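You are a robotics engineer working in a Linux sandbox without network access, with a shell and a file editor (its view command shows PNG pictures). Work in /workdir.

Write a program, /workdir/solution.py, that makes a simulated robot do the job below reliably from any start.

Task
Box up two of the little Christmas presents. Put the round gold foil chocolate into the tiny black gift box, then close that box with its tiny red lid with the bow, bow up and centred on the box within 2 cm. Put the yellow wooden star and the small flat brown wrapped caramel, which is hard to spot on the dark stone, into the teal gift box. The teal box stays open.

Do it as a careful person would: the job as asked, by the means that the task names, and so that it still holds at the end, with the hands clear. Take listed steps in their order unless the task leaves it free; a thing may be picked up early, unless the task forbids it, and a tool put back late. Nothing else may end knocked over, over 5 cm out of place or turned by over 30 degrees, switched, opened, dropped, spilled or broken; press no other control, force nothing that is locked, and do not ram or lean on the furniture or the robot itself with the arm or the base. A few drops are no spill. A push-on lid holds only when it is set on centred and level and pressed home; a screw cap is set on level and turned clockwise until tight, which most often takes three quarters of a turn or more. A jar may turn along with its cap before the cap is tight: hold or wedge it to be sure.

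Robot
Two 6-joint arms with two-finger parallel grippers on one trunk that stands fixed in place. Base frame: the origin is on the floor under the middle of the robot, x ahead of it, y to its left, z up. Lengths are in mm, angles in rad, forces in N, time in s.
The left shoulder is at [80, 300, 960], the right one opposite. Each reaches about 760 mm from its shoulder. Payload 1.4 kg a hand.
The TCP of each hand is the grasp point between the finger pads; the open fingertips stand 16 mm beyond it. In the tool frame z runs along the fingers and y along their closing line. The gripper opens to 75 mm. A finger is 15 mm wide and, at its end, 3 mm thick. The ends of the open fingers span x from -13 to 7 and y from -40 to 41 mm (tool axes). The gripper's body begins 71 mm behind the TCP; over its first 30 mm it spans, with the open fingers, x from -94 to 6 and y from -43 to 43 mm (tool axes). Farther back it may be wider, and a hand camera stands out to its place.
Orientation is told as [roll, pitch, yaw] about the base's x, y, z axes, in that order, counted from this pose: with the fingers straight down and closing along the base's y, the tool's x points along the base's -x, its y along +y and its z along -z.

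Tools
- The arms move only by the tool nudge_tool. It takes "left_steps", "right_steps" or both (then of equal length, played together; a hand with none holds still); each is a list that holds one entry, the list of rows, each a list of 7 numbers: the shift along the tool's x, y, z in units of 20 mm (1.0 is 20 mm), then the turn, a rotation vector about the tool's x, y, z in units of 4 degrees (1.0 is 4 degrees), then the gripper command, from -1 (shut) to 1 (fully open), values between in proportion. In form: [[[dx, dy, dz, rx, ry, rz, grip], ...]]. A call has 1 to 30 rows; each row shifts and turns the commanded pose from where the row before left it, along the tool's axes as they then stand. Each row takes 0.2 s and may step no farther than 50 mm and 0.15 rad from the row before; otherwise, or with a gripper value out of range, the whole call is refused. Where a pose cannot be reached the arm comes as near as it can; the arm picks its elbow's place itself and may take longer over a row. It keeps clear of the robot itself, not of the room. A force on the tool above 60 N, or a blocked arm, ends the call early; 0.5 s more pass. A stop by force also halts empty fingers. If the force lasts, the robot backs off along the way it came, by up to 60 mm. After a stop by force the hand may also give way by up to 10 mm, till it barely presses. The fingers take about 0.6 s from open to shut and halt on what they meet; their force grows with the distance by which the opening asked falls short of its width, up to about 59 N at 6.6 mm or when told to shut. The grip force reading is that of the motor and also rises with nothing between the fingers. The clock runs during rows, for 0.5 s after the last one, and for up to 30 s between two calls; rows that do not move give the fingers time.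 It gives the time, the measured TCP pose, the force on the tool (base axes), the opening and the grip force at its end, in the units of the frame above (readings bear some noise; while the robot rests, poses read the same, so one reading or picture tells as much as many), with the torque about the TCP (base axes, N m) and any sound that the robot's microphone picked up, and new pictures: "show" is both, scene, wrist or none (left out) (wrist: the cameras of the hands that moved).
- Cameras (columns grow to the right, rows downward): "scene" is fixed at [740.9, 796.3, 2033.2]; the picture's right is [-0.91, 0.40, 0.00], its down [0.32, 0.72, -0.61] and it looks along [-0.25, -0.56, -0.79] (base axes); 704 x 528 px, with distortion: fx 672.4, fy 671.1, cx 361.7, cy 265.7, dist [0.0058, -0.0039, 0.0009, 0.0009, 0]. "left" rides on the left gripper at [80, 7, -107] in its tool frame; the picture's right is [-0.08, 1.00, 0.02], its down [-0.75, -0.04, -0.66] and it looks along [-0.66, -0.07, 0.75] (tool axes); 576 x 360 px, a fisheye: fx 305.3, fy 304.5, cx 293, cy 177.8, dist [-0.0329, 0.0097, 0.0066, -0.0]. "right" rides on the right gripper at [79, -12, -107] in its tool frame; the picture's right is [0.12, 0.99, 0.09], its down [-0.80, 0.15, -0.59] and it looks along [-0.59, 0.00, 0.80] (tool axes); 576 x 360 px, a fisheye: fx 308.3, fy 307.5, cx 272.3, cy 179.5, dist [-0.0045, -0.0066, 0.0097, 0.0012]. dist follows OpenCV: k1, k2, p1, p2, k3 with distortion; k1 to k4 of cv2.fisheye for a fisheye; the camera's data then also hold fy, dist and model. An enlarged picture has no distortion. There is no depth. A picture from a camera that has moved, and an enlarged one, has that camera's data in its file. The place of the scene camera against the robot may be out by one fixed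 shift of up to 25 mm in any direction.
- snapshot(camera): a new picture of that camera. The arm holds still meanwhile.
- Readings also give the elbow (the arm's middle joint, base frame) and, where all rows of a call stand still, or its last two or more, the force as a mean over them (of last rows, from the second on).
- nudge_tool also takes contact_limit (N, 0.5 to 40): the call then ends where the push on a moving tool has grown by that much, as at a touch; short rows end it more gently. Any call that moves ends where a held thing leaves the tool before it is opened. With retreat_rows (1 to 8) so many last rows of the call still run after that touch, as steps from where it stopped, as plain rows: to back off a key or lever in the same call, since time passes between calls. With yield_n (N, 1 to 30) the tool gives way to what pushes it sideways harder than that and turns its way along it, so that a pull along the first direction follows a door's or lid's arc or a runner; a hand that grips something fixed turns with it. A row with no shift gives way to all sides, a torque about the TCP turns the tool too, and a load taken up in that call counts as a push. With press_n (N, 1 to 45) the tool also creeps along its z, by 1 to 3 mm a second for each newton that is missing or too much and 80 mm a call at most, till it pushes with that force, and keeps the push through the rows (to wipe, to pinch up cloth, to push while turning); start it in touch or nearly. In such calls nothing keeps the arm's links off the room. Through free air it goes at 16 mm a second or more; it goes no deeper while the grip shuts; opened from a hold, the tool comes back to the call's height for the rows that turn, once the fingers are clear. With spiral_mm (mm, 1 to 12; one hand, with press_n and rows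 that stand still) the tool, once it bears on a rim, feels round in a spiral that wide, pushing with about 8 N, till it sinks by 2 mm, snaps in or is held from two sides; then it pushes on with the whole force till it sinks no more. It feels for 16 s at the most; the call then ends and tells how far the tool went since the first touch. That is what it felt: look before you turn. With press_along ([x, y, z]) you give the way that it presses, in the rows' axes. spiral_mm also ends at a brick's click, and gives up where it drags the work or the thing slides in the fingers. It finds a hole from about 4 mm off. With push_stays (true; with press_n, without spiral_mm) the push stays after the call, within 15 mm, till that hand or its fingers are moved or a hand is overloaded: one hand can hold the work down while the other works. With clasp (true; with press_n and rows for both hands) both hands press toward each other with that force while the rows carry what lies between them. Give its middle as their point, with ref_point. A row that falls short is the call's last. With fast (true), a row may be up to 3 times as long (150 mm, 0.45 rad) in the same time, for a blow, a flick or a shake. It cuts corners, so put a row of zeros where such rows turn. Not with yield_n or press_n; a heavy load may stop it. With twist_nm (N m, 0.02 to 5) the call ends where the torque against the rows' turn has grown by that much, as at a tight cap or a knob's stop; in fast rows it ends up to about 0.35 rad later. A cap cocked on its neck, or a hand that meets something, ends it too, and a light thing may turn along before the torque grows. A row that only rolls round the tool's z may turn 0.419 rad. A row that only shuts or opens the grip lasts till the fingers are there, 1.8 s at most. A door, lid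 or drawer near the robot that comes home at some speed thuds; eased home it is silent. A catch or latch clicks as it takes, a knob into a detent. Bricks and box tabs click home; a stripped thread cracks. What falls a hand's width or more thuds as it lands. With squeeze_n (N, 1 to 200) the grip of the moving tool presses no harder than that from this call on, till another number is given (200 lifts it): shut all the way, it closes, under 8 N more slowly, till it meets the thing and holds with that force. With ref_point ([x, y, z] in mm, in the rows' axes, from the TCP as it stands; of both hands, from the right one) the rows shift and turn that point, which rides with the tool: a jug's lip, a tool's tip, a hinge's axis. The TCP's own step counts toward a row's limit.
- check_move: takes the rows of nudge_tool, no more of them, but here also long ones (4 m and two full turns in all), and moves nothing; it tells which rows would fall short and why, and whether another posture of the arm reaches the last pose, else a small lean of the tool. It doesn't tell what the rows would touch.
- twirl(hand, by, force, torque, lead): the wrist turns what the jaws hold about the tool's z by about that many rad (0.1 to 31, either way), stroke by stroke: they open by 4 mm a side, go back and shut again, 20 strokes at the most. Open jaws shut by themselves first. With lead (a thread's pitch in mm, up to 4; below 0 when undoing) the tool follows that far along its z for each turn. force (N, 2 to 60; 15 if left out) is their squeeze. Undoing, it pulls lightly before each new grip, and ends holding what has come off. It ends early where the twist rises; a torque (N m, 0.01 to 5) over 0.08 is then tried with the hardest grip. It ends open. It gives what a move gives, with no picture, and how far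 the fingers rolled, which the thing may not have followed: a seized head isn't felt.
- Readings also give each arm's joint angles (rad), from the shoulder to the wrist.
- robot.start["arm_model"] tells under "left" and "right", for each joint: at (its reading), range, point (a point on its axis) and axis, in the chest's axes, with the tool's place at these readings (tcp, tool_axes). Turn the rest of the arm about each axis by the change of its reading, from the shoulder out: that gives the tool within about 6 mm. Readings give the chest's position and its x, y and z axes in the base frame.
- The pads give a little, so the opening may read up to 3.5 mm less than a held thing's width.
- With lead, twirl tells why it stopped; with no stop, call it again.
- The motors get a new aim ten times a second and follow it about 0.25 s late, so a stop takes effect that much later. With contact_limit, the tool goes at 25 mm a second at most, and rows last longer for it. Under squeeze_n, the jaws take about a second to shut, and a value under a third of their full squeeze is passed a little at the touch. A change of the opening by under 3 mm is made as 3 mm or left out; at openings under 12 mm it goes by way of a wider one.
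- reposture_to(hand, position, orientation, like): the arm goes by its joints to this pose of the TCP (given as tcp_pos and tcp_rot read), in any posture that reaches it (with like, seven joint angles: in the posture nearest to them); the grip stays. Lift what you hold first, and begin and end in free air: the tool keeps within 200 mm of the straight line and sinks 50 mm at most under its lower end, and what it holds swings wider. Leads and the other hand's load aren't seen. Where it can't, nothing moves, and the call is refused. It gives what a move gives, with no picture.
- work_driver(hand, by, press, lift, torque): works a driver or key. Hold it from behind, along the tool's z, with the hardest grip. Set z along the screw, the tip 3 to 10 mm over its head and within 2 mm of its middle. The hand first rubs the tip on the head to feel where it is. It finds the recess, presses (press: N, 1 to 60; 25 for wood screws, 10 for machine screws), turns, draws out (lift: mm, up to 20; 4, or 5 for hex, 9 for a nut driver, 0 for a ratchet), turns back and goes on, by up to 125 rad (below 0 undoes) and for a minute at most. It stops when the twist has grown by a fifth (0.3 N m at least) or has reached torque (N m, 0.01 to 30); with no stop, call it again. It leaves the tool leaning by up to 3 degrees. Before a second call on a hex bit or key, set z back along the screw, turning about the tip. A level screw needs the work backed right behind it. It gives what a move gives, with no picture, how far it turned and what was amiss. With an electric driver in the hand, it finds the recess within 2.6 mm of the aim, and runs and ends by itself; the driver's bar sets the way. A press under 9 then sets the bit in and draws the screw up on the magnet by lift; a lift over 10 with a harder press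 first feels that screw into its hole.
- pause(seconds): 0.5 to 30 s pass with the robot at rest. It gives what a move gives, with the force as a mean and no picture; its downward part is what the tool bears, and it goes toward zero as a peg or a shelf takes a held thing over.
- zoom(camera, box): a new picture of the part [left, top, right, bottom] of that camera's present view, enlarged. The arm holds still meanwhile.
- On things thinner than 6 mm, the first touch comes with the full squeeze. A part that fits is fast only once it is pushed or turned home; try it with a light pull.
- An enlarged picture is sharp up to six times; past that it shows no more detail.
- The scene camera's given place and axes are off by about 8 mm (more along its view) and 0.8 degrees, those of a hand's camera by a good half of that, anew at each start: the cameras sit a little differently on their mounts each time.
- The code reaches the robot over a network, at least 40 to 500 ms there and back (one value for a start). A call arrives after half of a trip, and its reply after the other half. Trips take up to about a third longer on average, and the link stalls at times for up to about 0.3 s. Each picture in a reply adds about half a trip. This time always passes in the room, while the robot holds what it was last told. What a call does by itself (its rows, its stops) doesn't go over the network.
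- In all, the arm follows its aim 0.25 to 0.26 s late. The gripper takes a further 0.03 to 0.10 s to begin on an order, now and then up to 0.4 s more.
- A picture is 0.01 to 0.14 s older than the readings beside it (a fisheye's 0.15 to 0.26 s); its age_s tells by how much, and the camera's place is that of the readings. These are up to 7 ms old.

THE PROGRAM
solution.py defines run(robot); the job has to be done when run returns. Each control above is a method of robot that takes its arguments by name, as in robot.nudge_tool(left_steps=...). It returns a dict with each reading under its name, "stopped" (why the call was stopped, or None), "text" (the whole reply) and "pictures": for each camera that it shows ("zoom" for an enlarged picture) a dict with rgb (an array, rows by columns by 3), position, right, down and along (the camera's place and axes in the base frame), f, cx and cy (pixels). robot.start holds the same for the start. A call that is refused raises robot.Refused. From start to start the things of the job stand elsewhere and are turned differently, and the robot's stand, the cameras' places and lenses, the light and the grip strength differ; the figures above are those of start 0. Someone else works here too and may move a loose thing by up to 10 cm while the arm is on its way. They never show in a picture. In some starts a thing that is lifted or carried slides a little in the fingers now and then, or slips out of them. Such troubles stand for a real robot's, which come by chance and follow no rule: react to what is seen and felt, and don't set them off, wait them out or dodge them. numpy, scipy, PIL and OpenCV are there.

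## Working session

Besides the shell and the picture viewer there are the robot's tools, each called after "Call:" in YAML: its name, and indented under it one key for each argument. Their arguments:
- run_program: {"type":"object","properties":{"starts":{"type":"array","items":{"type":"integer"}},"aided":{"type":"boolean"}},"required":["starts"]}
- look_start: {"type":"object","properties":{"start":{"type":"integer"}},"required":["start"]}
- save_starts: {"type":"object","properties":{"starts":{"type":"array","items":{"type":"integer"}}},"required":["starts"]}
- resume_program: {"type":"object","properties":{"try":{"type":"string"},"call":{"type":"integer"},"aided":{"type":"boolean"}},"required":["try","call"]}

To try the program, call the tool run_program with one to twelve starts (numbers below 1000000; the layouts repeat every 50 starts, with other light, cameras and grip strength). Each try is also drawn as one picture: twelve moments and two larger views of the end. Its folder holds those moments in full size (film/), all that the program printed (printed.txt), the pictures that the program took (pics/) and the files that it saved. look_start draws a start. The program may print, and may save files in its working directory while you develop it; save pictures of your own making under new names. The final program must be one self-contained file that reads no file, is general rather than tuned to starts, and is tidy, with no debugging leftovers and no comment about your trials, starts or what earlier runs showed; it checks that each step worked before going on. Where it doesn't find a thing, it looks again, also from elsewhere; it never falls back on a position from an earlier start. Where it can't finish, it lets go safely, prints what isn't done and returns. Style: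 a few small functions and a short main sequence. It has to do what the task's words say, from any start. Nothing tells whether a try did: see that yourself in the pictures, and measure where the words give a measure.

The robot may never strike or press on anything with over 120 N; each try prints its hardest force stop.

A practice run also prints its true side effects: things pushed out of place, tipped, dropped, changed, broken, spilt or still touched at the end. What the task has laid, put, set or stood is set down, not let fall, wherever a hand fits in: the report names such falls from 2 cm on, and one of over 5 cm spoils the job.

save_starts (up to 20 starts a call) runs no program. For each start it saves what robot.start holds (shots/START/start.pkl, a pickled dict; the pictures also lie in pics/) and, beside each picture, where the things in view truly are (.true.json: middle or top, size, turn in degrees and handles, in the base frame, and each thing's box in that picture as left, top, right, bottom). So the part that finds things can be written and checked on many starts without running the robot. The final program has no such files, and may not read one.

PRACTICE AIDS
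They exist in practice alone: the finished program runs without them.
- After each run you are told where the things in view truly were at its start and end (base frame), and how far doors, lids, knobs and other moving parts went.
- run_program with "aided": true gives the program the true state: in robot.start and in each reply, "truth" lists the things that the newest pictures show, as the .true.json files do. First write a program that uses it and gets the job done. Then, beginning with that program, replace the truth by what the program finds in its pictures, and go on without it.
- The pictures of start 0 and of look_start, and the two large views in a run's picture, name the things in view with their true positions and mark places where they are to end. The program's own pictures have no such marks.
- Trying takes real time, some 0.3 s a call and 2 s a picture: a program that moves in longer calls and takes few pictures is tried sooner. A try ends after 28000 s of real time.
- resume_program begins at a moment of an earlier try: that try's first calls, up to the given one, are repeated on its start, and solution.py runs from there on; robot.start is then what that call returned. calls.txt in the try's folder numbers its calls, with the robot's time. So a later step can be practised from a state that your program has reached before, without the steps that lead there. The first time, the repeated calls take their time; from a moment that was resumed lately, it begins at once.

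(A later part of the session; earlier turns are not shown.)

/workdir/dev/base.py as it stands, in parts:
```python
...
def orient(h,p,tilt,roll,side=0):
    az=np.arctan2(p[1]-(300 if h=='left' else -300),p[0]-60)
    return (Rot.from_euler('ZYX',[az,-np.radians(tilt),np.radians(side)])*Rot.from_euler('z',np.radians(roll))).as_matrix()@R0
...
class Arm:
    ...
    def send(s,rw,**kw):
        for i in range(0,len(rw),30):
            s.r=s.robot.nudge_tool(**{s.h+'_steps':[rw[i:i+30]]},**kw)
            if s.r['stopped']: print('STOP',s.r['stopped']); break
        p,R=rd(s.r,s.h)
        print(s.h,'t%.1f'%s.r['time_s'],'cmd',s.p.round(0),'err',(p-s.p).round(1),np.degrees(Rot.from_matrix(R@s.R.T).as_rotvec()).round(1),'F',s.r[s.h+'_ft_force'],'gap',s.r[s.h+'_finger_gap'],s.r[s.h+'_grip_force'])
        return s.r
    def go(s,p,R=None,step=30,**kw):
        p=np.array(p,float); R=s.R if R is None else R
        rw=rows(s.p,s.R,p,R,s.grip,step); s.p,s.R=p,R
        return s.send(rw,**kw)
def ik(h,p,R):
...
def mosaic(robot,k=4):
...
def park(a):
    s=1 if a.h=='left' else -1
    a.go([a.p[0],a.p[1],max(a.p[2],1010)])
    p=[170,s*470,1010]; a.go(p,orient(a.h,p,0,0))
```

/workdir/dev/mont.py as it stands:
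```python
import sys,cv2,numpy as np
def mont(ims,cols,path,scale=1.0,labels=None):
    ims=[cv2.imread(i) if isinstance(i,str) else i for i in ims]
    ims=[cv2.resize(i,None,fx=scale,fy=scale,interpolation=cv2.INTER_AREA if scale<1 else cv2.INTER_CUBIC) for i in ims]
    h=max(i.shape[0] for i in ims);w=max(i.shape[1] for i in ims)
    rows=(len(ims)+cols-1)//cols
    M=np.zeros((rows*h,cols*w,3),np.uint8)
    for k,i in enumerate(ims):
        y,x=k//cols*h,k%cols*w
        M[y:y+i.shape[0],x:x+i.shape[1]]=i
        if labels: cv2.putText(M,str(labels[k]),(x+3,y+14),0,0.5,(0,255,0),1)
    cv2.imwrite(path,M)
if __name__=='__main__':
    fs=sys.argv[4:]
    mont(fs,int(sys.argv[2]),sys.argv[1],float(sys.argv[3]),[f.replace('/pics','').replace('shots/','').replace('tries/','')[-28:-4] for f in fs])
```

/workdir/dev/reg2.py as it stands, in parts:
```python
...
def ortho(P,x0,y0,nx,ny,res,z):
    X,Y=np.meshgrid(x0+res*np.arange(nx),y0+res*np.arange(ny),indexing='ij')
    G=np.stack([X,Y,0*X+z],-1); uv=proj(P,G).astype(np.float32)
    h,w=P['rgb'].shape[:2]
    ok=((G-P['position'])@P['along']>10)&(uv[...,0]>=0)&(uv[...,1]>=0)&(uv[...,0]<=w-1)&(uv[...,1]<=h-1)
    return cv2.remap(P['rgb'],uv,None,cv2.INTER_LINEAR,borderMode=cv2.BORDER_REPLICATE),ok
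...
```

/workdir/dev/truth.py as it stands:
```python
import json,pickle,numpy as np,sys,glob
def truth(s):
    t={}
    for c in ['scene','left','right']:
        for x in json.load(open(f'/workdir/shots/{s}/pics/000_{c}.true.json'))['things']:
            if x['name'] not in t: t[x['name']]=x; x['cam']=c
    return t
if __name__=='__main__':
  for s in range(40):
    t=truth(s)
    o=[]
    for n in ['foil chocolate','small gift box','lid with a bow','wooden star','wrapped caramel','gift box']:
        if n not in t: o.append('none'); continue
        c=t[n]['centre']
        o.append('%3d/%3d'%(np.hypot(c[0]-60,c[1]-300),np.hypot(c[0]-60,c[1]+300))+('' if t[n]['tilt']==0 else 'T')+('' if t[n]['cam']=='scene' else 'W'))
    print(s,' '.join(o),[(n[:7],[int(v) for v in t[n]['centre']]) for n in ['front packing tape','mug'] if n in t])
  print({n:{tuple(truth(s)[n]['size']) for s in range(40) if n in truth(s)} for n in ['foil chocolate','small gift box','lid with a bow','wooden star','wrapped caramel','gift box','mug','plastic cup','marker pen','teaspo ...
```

```bash
cd /workdir; sed -i "s/^        print(s.h,'t%.1f'/        if VERB: print(s.h,'t%.1f'/; s/^R0=/VERB=True\nR0=/" dev/base.py; cp dev/base.py solution.py; cat >> solution.py <<'E'
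VERB=False
def run(robot):
    a=Arm(robot,'right'); b=Arm(robot,'left'); log={'start':robot.start,'w':[],'f':[]}
    for arm in (a,b):
        park(arm)
        for g in (-0.6,1):
            arm.grip=g; arm.go(arm.p); arm.go(arm.p)
            log['f'].append((arm.h,arm.r,robot.zoom(camera=arm.h,box=[158,70,418,330])['pictures']['zoom']))
    log['scene']=robot.snapshot(camera='scene')
    log['mosaic']=mosaic(robot)
    for arm,s in ((a,-1),(b,1)):
        for p,t,r in [([450,s*380,1025],18,0),([470,s*210,1025],22,0),([450,s*40,1025],30,s*25)]:
            R=orient(arm.h,p,t,r); arm.go(p,R,step=45)
            sn=robot.snapshot(camera=arm.h)
            z=robot.zoom(camera=arm.h,box=[108,0,468,360])['pictures']['zoom']
            log['w'].append((arm.h,dict(arm.r,truth=sn['truth']),sn['pictures'][arm.h],z))
        p=[350,s*300,1025]; arm.go(p,orient(arm.h,p,10,0),step=45)
    pickle.dump(log,open('log.pkl','wb'))
E
cp solution.py dev/collect1.py; python3 -c "
import sys; sys.path.insert(0,'dev')
from base import *
np.set_printoptions(suppress=True,precision=2)
for p,t,r in [([450,380,1025],18,0),([470,210,1025],22,0),([450,40,1025],30,25),([170,470,1010],0,0),([350,300,1025],10,0),([398,300,1010],0,0)]: print(ik('left',p,orient('left',p,t,r)))"
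```

```text
[  0.2    0.4    1.16   1.27  -0.     0.   462.44]
[ -0.22   0.41   1.15   1.2    0.    -0.   464.18]
[ -0.54   0.46   1.12   1.03  -0.02  -0.4  466.96]
[  1.    -0.09   1.79   1.44   0.     0.   368.2 ]
[  0.     0.09   1.54   1.34   0.     0.   411.62]
[  0.     0.45   1.15   1.54   0.     0.   464.02]
```

```bash
cd /workdir; for f in dev/base.py solution.py dev/collect1.py; do sed -i "s/a.go(\[a.p\[0\],a.p\[1\],max(a.p\[2\],1010)\])/a.go([min(a.p[0],300),a.p[1],1010])/" $f; done; grep -n "min(a.p" solution.py
```

```text
62:    a.go([min(a.p[0],300),a.p[1],1010])
```

Call:
run_program:
  starts: [0,1,2,4,5,6,7,8,9,10,11,12]
  aided: true

```text
start 0: the program ran to its end; ended at 50 s after 46 calls; force stops 0; side effects: none; picture: runs/007_start0/film.png
truly, at the start (base frame, mm): foil chocolate middle [480.0, -80.0, 916.0], turned 161.0 degrees; small gift box middle [488.0, -278.0, 920.0], turned 175.0 degrees; lid with a bow middle [508.0, 446.0, 917.0], turned -14.0 degrees; wooden star middle [508.0, -342.0, 915.0], turned -27.0 degrees; gift box middle [621.0, 153.0, 938.0], turned 111.0 degrees; wrapped caramel middle [443.0, 124.0, 916.0], turned 32.0 degrees; box lid middle [421.0, -604.0, 928.0], turned -131.0 degrees; front packing tape middle [620.0, -271.0, 992.0], turned -95.0 degrees
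truly, at the end (base frame, mm): foil chocolate middle [480.0, -80.0, 916.0], turned 161.0 degrees; small gift box middle [488.0, -278.0, 920.0], turned 175.0 degrees; lid with a bow middle [508.0, 446.0, 917.0], turned -14.0 degrees; wooden star middle [508.0, -342.0, 915.0], turned -27.0 degrees; gift box middle [621.0, 153.0, 938.0], turned 111.0 degrees; wrapped caramel middle [443.0, 124.0, 916.0], turned 32.0 degrees; front packing tape middle [620.0, -271.0, 992.0], turned -95.0 degrees; box lid middle [421.0, -604.0, 928.0], turned -131.0 degrees; marker pen middle [693.0, -78.0, 916.0], turned -105.0 degrees; top packing tape middle [769.0, -283.0, 1077.0], turned -95.0 degrees; brown parcel end middle [772.0, -256.0, 992.0], turned -95.0 degrees; mug middle [769.0, 382.0, 956.0], turned -161.0 degrees
truly, parts that move: top kitchen chest drawer slides from 0 (shut) to 585 (open) mm: 0 at the start, 0 to 0 on the way, 0 at the end

start 1: the program ran to its end; ended at 37 s after 45 calls; force stops 0; side effects: none; picture: runs/007_start1/film.png
truly, at the start (base frame, mm): foil chocolate middle [714.0, -298.0, 925.0], turned -177.0 degrees; small gift box middle [603.0, -65.0, 930.0], turned 114.0 degrees; lid with a bow middle [659.0, -400.0, 926.0], turned -34.0 degrees; wooden star middle [569.0, 319.0, 924.0], turned 111.0 degrees; gift box middle [696.0, 118.0, 947.0], turned 14.0 degrees; wrapped caramel middle [525.0, 126.0, 926.0], turned -39.0 degrees; front packing tape middle [793.0, -362.0, 1001.0], turned -84.0 degrees; marker pen middle [831.0, -159.0, 925.0], turned -94.0 degrees; mug middle [738.0, 307.0, 965.0], turned -148.0 degrees
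truly, at the end (base frame, mm): foil chocolate middle [714.0, -298.0, 925.0], turned -177.0 degrees; small gift box middle [603.0, -65.0, 930.0], turned 114.0 degrees; lid with a bow middle [659.0, -400.0, 926.0], turned -34.0 degrees; wooden star middle [569.0, 319.0, 924.0], turned 111.0 degrees; gift box middle [696.0, 118.0, 947.0], turned 14.0 degrees; wrapped caramel middle [525.0, 126.0, 926.0], turned -39.0 degrees; mug middle [738.0, 307.0, 965.0], turned -148.0 degrees; front packing tape middle [793.0, -362.0, 1001.0], turned -84.0 degrees
truly, parts that move: top kitchen chest drawer slides from 0 (shut) to 585 (open) mm: 0 at the start, 0 to 0 on the way, 0 at the end

start 2: the program ran to its end; ended at 32 s after 46 calls; force stops 0; side effects: none; picture: runs/007_start2/film.png
truly, at the start (base frame, mm): foil chocolate middle [488.0, -154.0, 925.0], turned 132.0 degrees; small gift box middle [495.0, -269.0, 930.0], turned 74.0 degrees; lid with a bow middle [582.0, -159.0, 926.0], turned -53.0 degrees; wooden star middle [677.0, 332.0, 924.0], turned -57.0 degrees; gift box middle [556.0, 210.0, 947.0], turned -34.0 degrees; wrapped caramel middle [587.0, -28.0, 926.0], turned 101.0 degrees; front packing tape middle [709.0, -320.0, 1001.0], turned -93.0 degrees; mug middle [798.0, 255.0, 965.0], turned -140.0 degrees; box lid middle [580.0, -636.0, 937.0], turned -88.0 degrees; teaspoon middle [823.0, 127.0, 920.0], turned -147.0 degrees
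truly, at the end (base frame, mm): foil chocolate middle [488.0, -154.0, 925.0], turned 132.0 degrees; small gift box middle [495.0, -269.0, 930.0], turned 74.0 degrees; lid with a bow middle [582.0, -159.0, 926.0], turned -53.0 degrees; wooden star middle [677.0, 332.0, 924.0], turned -57.0 degrees; gift box middle [556.0, 210.0, 947.0], turned -34.0 degrees; wrapped caramel middle [587.0, -28.0, 926.0], turned 101.0 degrees; front packing tape middle [709.0, -320.0, 1001.0], turned -93.0 degrees; box lid middle [580.0, -636.0, 937.0], turned -88.0 degrees
truly, parts that move: top kitchen chest drawer slides from 0 (shut) to 585 (open) mm: 0 at the start, 0 to 0 on the way, 0 at the end

start 4: the program ran to its end; ended at 53 s after 46 calls; force stops 0; side effects: none; picture: runs/007_start4/film.png
truly, at the start (base frame, mm): foil chocolate middle [404.0, -180.0, 920.0], turned -55.0 degrees; small gift box middle [521.0, -283.0, 925.0], turned -154.0 degrees; lid with a bow middle [587.0, -178.0, 921.0], turned 49.0 degrees; wooden star middle [511.0, 327.0, 920.0], turned 117.0 degrees; gift box middle [603.0, 95.0, 943.0], turned -172.0 degrees; wrapped caramel middle [414.0, 141.0, 921.0], turned 5.0 degrees; front packing tape middle [648.0, -336.0, 997.0], turned -88.0 degrees; marker pen middle [699.0, -136.0, 920.0], turned -98.0 degrees; box lid middle [559.0, -657.0, 933.0], turned -116.0 degrees; top kitchen chest drawer middle [648.0, -39.0, 779.0], slid to 0.0 (shut 0.0, open 585.0); mug middle [733.0, 335.0, 961.0], turned -88.0 degrees
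truly, at the end (base frame, mm): foil chocolate middle [404.0, -180.0, 920.0], turned -55.0 degrees; small gift box middle [521.0, -283.0, 925.0], turned -154.0 degrees; lid with a bow middle [587.0, -178.0, 921.0], turned 49.0 degrees; wooden star middle [511.0, 327.0, 920.0], turned 117.0 degrees; gift box middle [603.0, 95.0, 943.0], turned -172.0 degrees; wrapped caramel middle [414.0, 141.0, 921.0], turned 5.0 degrees; front packing tape middle [648.0, -336.0, 997.0], turned -88.0 degrees; mug middle [733.0, 335.0, 961.0], turned -88.0 degrees; marker pen middle [699.0, -136.0, 920.0], turned -98.0 degrees; box lid middle [559.0, -657.0, 933.0], turned -116.0 degrees; plastic cup middle [691.0, 462.0, 806.0], turned -74.0 degrees; marker cap middle [750.0, -144.0, 920.0], turned -98.0 degrees; brown parcel end middle [798.0, -303.0, 997.0], turned -88.0 degrees
truly, parts that move: top kitchen chest drawer slides from 0 (shut) to 585 (open) mm: 0 at the start, 0 to 0 on the way, 0 at the end; second kitchen chest drawer slides from 0 (shut) to 585 (open) mm: 0 at the start, 0 to 0 on the way, 0 at the end

start 5: the program ran to its end; ended at 35 s after 45 calls; force stops 0; side effects: none; picture: runs/007_start5/film.png
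truly, at the start (base frame, mm): foil chocolate middle [685.0, -152.0, 921.0], turned -40.0 degrees; small gift box middle [713.0, -365.0, 926.0], turned -33.0 degrees; lid with a bow middle [507.0, 252.0, 922.0], turned -118.0 degrees; wooden star middle [559.0, -246.0, 921.0], turned 46.0 degrees; gift box middle [713.0, 144.0, 944.0], turned 4.0 degrees; wrapped caramel middle [518.0, 8.0, 922.0], turned -142.0 degrees; front packing tape middle [773.0, -361.0, 998.0], turned -85.0 degrees; marker pen middle [814.0, -159.0, 921.0], turned -95.0 degrees; top kitchen chest drawer middle [759.0, -64.0, 781.0], slid to 0.0 (shut 0.0, open 585.0)
truly, at the end (base frame, mm): foil chocolate middle [685.0, -152.0, 921.0], turned -40.0 degrees; small gift box middle [713.0, -365.0, 926.0], turned -33.0 degrees; lid with a bow middle [507.0, 252.0, 922.0], turned -118.0 degrees; wooden star middle [559.0, -246.0, 921.0], turned 46.0 degrees; gift box middle [713.0, 144.0, 944.0], turned 4.0 degrees; wrapped caramel middle [518.0, 8.0, 922.0], turned -142.0 degrees; front packing tape middle [773.0, -361.0, 998.0], turned -85.0 degrees
truly, parts that move: top kitchen chest drawer slides from 0 (shut) to 585 (open) mm: 0 at the start, 0 to 0 on the way, 0 at the end

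start 6: the program ran to its end; ended at 47 s after 46 calls; force stops 0; side effects: none; picture: runs/007_start6/film.png
truly, at the start (base frame, mm): foil chocolate middle [571.0, -342.0, 909.0], turned 16.0 degrees; small gift box middle [425.0, -180.0, 914.0], turned -49.0 degrees; lid with a bow middle [414.0, 192.0, 910.0], turned 23.0 degrees; wooden star middle [539.0, -399.0, 909.0], turned 21.0 degrees; gift box middle [635.0, 60.0, 932.0], turned -7.0 degrees; wrapped caramel middle [419.0, -88.0, 910.0], turned -170.0 degrees; front packing tape middle [643.0, -378.0, 986.0], turned -89.0 degrees; mug middle [694.0, 288.0, 950.0], turned -122.0 degrees; marker pen middle [699.0, -179.0, 909.0], turned -99.0 degrees; top kitchen chest drawer middle [651.0, -80.0, 769.0], slid to 0.0 (shut 0.0, open 585.0); plastic cup middle [694.0, 504.0, 800.0], turned -84.0 degrees
truly, at the end (base frame, mm): foil chocolate middle [571.0, -342.0, 909.0], turned 16.0 degrees; small gift box middle [425.0, -180.0, 914.0], turned -49.0 degrees; lid with a bow middle [414.0, 192.0, 910.0], turned 23.0 degrees; wooden star middle [539.0, -399.0, 909.0], turned 21.0 degrees; gift box middle [635.0, 60.0, 932.0], turned -7.0 degrees; wrapped caramel middle [419.0, -88.0, 910.0], turned -170.0 degrees; front packing tape middle [643.0, -378.0, 986.0], turned -89.0 degrees; mug middle [694.0, 288.0, 950.0], turned -122.0 degrees; marker pen middle [699.0, -179.0, 909.0], turned -99.0 degrees; marker cap middle [750.0, -188.0, 909.0], turned -99.0 degrees; brown parcel end middle [793.0, -348.0, 986.0], turned -89.0 degrees; top packing tape middle [793.0, -376.0, 1071.0], turned -89.0 degrees; top kitchen chest drawer middle [651.0, -80.0, 769.0], slid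 to 0.0 (shut 0.0, open 585.0)
truly, parts that move: top kitchen chest drawer slides from 0 (shut) to 585 (open) mm: 0 at the start, 0 to 0 on the way, 0 at the end

start 7: the program ran to its end; ended at 53 s after 46 calls; force stops 0; side effects: none; picture: runs/007_start7/film.png
truly, at the start (base frame, mm): foil chocolate middle [616.0, -69.0, 924.0], turned 41.0 degrees; small gift box middle [501.0, -324.0, 929.0], turned 143.0 degrees; lid with a bow middle [650.0, -211.0, 925.0], turned 91.0 degrees; wooden star middle [530.0, 306.0, 923.0], turned 0.0 degrees; gift box middle [692.0, 225.0, 946.0], turned 83.0 degrees; wrapped caramel middle [529.0, 182.0, 925.0], turned -102.0 degrees; box lid middle [530.0, -560.0, 936.0], turned -71.0 degrees; teaspoon middle [841.0, 220.0, 919.0], turned 171.0 degrees; front packing tape middle [717.0, -249.0, 1000.0], turned -93.0 degrees; top kitchen chest drawer middle [745.0, 47.0, 783.0], slid to 0.0 (shut 0.0, open 585.0)
truly, at the end (base frame, mm): foil chocolate middle [616.0, -69.0, 924.0], turned 41.0 degrees; small gift box middle [501.0, -324.0, 929.0], turned 143.0 degrees; lid with a bow middle [650.0, -211.0, 925.0], turned 91.0 degrees; wooden star middle [530.0, 306.0, 923.0], turned 0.0 degrees; gift box middle [692.0, 225.0, 946.0], turned 83.0 degrees; wrapped caramel middle [529.0, 182.0, 925.0], turned -102.0 degrees; box lid middle [530.0, -560.0, 936.0], turned -71.0 degrees; front packing tape middle [717.0, -249.0, 1000.0], turned -93.0 degrees
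truly, parts that move: top kitchen chest drawer slides from 0 (shut) to 585 (open) mm: 0 at the start, 0 to 0 on the way, 0 at the end

start 8: the program ran to its end; ended at 40 s after 46 calls; force stops 0; side effects: none; picture: runs/007_start8/film.png
truly, at the start (base frame, mm): foil chocolate middle [501.0, -145.0, 916.0], turned -64.0 degrees; small gift box middle [496.0, -301.0, 921.0], turned 163.0 degrees; lid with a bow middle [485.0, 329.0, 917.0], turned -137.0 degrees; wooden star middle [423.0, -242.0, 915.0], turned 37.0 degrees; gift box middle [494.0, 214.0, 938.0], turned -21.0 degrees; wrapped caramel middle [427.0, 77.0, 917.0], turned 1.0 degrees; front packing tape middle [624.0, -326.0, 992.0], turned -89.0 degrees; marker pen middle [677.0, -127.0, 916.0], turned -99.0 degrees; mug middle [600.0, 328.0, 956.0], turned -165.0 degrees; top kitchen chest drawer middle [629.0, -29.0, 775.0], slid to 0.0 (shut 0.0, open 585.0); box lid middle [470.0, -646.0, 928.0], turned -135.0 degrees; marker cap middle [729.0, -136.0, 915.0], turned -99.0 degrees
truly, at the end (base frame, mm): foil chocolate middle [501.0, -145.0, 916.0], turned -64.0 degrees; small gift box middle [496.0, -301.0, 921.0], turned 163.0 degrees; lid with a bow middle [485.0, 329.0, 917.0], turned -137.0 degrees; wooden star middle [423.0, -242.0, 915.0], turned 37.0 degrees; gift box middle [494.0, 214.0, 938.0], turned -21.0 degrees; wrapped caramel middle [427.0, 77.0, 917.0], turned 1.0 degrees; mug middle [600.0, 328.0, 956.0], turned -165.0 degrees; front packing tape middle [624.0, -326.0, 992.0], turned -89.0 degrees; marker pen middle [677.0, -127.0, 916.0], turned -99.0 degrees; box lid middle [470.0, -646.0, 928.0], turned -135.0 degrees; brown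 parcel end middle [773.0, -296.0, 992.0], turned -89.0 degrees; top packing tape middle [774.0, -323.0, 1077.0], turned -89.0 degrees; marker cap middle [729.0, -136.0, 915.0], turned -99.0 degrees
truly, parts that move: top kitchen chest drawer slides from 0 (shut) to 585 (open) mm: 0 at the start, 0 to 0 on the way, 0 at the end; second kitchen chest drawer slides from 0 (shut) to 585 (open) mm: 0 at the start, 0 to 0 on the way, 0 at the end

start 9: the program ran to its end; ended at 54 s after 46 calls; force stops 0; side effects: none; picture: runs/007_start9/film.png
truly, at the start (base frame, mm): foil chocolate middle [530.0, -28.0, 925.0], turned -8.0 degrees; small gift box middle [525.0, -146.0, 930.0], turned 61.0 degrees; lid with a bow middle [615.0, -416.0, 926.0], turned 40.0 degrees; wooden star middle [638.0, 358.0, 924.0], turned -129.0 degrees; gift box middle [606.0, 216.0, 947.0], turned 13.0 degrees; wrapped caramel middle [514.0, 62.0, 926.0], turned 105.0 degrees; front packing tape middle [758.0, -312.0, 1001.0], turned -89.0 degrees; mug middle [760.0, 285.0, 966.0], turned -129.0 degrees; box lid middle [590.0, -685.0, 937.0], turned -97.0 degrees; marker pen middle [811.0, -112.0, 925.0], turned -99.0 degrees
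truly, at the end (base frame, mm): foil chocolate middle [530.0, -28.0, 925.0], turned -8.0 degrees; small gift box middle [525.0, -146.0, 930.0], turned 61.0 degrees; lid with a bow middle [615.0, -416.0, 926.0], turned 40.0 degrees; wooden star middle [638.0, 358.0, 924.0], turned -129.0 degrees; gift box middle [606.0, 216.0, 947.0], turned 13.0 degrees; wrapped caramel middle [514.0, 62.0, 926.0], turned 105.0 degrees; front packing tape middle [758.0, -312.0, 1001.0], turned -89.0 degrees; mug middle [760.0, 285.0, 966.0], turned -129.0 degrees
truly, parts that move: top kitchen chest drawer slides from 0 (shut) to 585 (open) mm: 0 at the start, 0 to 0 on the way, 0 at the end

start 10: the program ran to its end; ended at 33 s after 47 calls; force stops 0; side effects: none; picture: runs/007_start10/film.png
truly, at the start (base frame, mm): foil chocolate middle [496.0, 6.0, 920.0], turned 29.0 degrees; small gift box middle [625.0, -299.0, 925.0], turned -151.0 degrees; lid with a bow middle [593.0, -217.0, 921.0], turned -66.0 degrees; wooden star middle [507.0, 322.0, 919.0], turned 68.0 degrees; gift box middle [566.0, 180.0, 942.0], turned -145.0 degrees; wrapped caramel middle [569.0, -49.0, 921.0], turned -173.0 degrees; mug middle [756.0, 273.0, 960.0], turned -107.0 degrees; front packing tape middle [720.0, -318.0, 996.0], turned -91.0 degrees
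truly, at the end (base frame, mm): foil chocolate middle [496.0, 6.0, 920.0], turned 29.0 degrees; small gift box middle [625.0, -299.0, 925.0], turned -151.0 degrees; lid with a bow middle [593.0, -217.0, 921.0], turned -66.0 degrees; wooden star middle [507.0, 322.0, 919.0], turned 68.0 degrees; gift box middle [566.0, 180.0, 942.0], turned -145.0 degrees; wrapped caramel middle [569.0, -49.0, 921.0], turned -173.0 degrees; front packing tape middle [720.0, -318.0, 996.0], turned -91.0 degrees; mug middle [756.0, 273.0, 960.0], turned -107.0 degrees
truly, parts that move: top kitchen chest drawer slides from 0 (shut) to 585 (open) mm: 0 at the start, 0 to 0 on the way, 0 at the end

start 11: the program ran to its end; ended at 38 s after 44 calls; force stops 0; side effects: none; picture: runs/007_start11/film.png
truly, at the start (base frame, mm): foil chocolate middle [604.0, 6.0, 924.0], turned -18.0 degrees; small gift box middle [499.0, -344.0, 928.0], turned 40.0 degrees; lid with a bow middle [668.0, -138.0, 925.0], turned -103.0 degrees; wooden star middle [521.0, 373.0, 923.0], turned -172.0 degrees; gift box middle [588.0, 244.0, 946.0], turned 57.0 degrees; wrapped caramel middle [478.0, 51.0, 924.0], turned 162.0 degrees; front packing tape middle [711.0, -298.0, 1000.0], turned -91.0 degrees
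truly, at the end (base frame, mm): foil chocolate middle [604.0, 6.0, 924.0], turned -18.0 degrees; small gift box middle [499.0, -344.0, 928.0], turned 40.0 degrees; lid with a bow middle [668.0, -138.0, 925.0], turned -103.0 degrees; wooden star middle [521.0, 373.0, 923.0], turned -172.0 degrees; gift box middle [588.0, 244.0, 946.0], turned 57.0 degrees; wrapped caramel middle [478.0, 51.0, 924.0], turned 162.0 degrees; front packing tape middle [711.0, -298.0, 1000.0], turned -91.0 degrees; box lid middle [548.0, -677.0, 936.0], turned -119.0 degrees; mug middle [774.0, 295.0, 964.0], turned -164.0 degrees
truly, parts that move: top kitchen chest drawer slides from 0 (shut) to 585 (open) mm: 0 at the start, 0 to 0 on the way, 0 at the end

start 12: the program ran to its end; ended at 32 s after 45 calls; force stops 0; side effects: none; picture: runs/007_start12/film.png
truly, at the start (base frame, mm): foil chocolate middle [532.0, -98.0, 927.0], turned -41.0 degrees; small gift box middle [442.0, -182.0, 932.0], turned -146.0 degrees; lid with a bow middle [580.0, -349.0, 928.0], turned -81.0 degrees; wooden star middle [426.0, 303.0, 926.0], turned 135.0 degrees; gift box middle [597.0, 100.0, 949.0], turned 14.0 degrees; wrapped caramel middle [440.0, 144.0, 928.0], turned 60.0 degrees; front packing tape middle [660.0, -292.0, 1003.0], turned -89.0 degrees; mug middle [717.0, 344.0, 967.0], turned -158.0 degrees; box lid middle [518.0, -688.0, 939.0], turned -66.0 degrees; marker pen middle [713.0, -93.0, 927.0], turned -99.0 degrees
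truly, at the end (base frame, mm): foil chocolate middle [532.0, -98.0, 927.0], turned -41.0 degrees; small gift box middle [442.0, -182.0, 932.0], turned -146.0 degrees; lid with a bow middle [580.0, -349.0, 928.0], turned -81.0 degrees; wooden star middle [426.0, 303.0, 926.0], turned 135.0 degrees; gift box middle [597.0, 100.0, 949.0], turned 14.0 degrees; wrapped caramel middle [440.0, 144.0, 928.0], turned 60.0 degrees; front packing tape middle [660.0, -292.0, 1003.0], turned -89.0 degrees; mug middle [717.0, 344.0, 967.0], turned -158.0 degrees; marker pen middle [713.0, -93.0, 927.0], turned -99.0 degrees; box lid middle [518.0, -688.0, 939.0], turned -66.0 degrees
truly, parts that move: top kitchen chest drawer slides from 0 (shut) to 585 (open) mm: 0 at the start, 0 to 0 on the way, 0 at the end; second kitchen chest drawer slides from 0 (shut) to 585 (open) mm: 0 at the start, 0 to 0 on the way, 0 at the end
```

Call:
save_starts:
  starts: [50,151,252,353,454,555,656,757,858,959,1060,11161,21262,131363,541464,991565]

```text
shots/50: start.pkl, pics/000_scene.true.json, pics/000_right.true.json, pics/000_left.true.json
shots/151: start.pkl, pics/000_scene.true.json, pics/000_right.true.json, pics/000_left.true.json
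shots/252: start.pkl, pics/000_scene.true.json, pics/000_right.true.json, pics/000_left.true.json
shots/353: start.pkl, pics/000_scene.true.json, pics/000_right.true.json, pics/000_left.true.json
shots/454: start.pkl, pics/000_scene.true.json, pics/000_right.true.json, pics/000_left.true.json
shots/555: start.pkl, pics/000_scene.true.json, pics/000_right.true.json, pics/000_left.true.json
shots/656: start.pkl, pics/000_scene.true.json, pics/000_right.true.json, pics/000_left.true.json
shots/757: start.pkl, pics/000_scene.true.json, pics/000_right.true.json, pics/000_left.true.json
shots/858: start.pkl, pics/000_scene.true.json, pics/000_right.true.json, pics/000_left.true.json
shots/959: start.pkl, pics/000_scene.true.json, pics/000_right.true.json, pics/000_left.true.json
shots/1060: start.pkl, pics/000_scene.true.json, pics/000_right.true.json, pics/000_left.true.json
shots/11161: start.pkl, pics/000_scene.true.json, pics/000_right.true.json, pics/000_left.true.json
shots/21262: start.pkl, pics/000_scene.true.json, pics/000_right.true.json, pics/000_left.true.json
shots/131363: start.pkl, pics/000_scene.true.json, pics/000_right.true.json, pics/000_left.true.json
shots/541464: start.pkl, pics/000_scene.true.json, pics/000_right.true.json, pics/000_left.true.json
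shots/991565: start.pkl, pics/000_scene.true.json, pics/000_right.true.json, pics/000_left.true.json
```

```bash
cd /workdir
python3 - <<'E'
import sys,glob; sys.path.insert(0,'dev')
from truth import truth
S=[int(p.split('/')[1]) for p in glob.glob('shots/*')]
for n in ['foil chocolate','small gift box','lid with a bow','wooden star','wrapped caramel','gift box']:
    print(n,{(tuple(truth(s)[n]['size']),truth(s)[n]['tilt']) for s in S if n in truth(s)},[s for s in S if n not in truth(s) or truth(s)[n]['cam']!='scene'])
for s in (0,50,1,151): print(truth(s)['wooden star']['centre'],truth(s)['gift box']['centre'])
E
cat > dev/maps.py <<'E'
import sys; sys.path.insert(0,'dev')
from reg2 import *
from mont import mont
ims=[]
for d in sys.argv[1:]:
    L=pickle.load(open(d+'/log.pkl','rb'))
    M=np.zeros((400,850,3),np.uint8)
    for P in L['mosaic']:
        P=dict(P,rgb=cv2.GaussianBlur(P['rgb'],(0,0),0.8))
        o,ok=ortho(P,330,-550,400,850,1.3,910); M[ok]=o[ok]
    ims.append((255*(M[...,::-1]/255.)**0.6).astype(np.uint8))
mont(ims,2,'view/a.png',1,sys.argv[1:])
E
python3 dev/maps.py runs/007_start{0,1,2,5,6,7,8,10,11,12}
```

```text
foil chocolate {((23.0, 24.0, 18.0), 0)} []
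small gift box {((48.0, 34.0, 27.0), 0)} []
lid with a bow {((58.0, 44.0, 20.0), 0)} []
wooden star {((72.0, 69.0, 16.0), 0)} []
wrapped caramel {((42.0, 94.0, 19.0), 0)} []
gift box {((101.0, 101.0, 62.0), 0)} []
[508.0, -342.0, 915.0] [621.0, 153.0, 938.0]
[508.0, -342.0, 915.0] [621.0, 153.0, 938.0]
[569.0, 319.0, 924.0] [696.0, 118.0, 947.0]
[569.0, 319.0, 924.0] [696.0, 118.0, 947.0]
```

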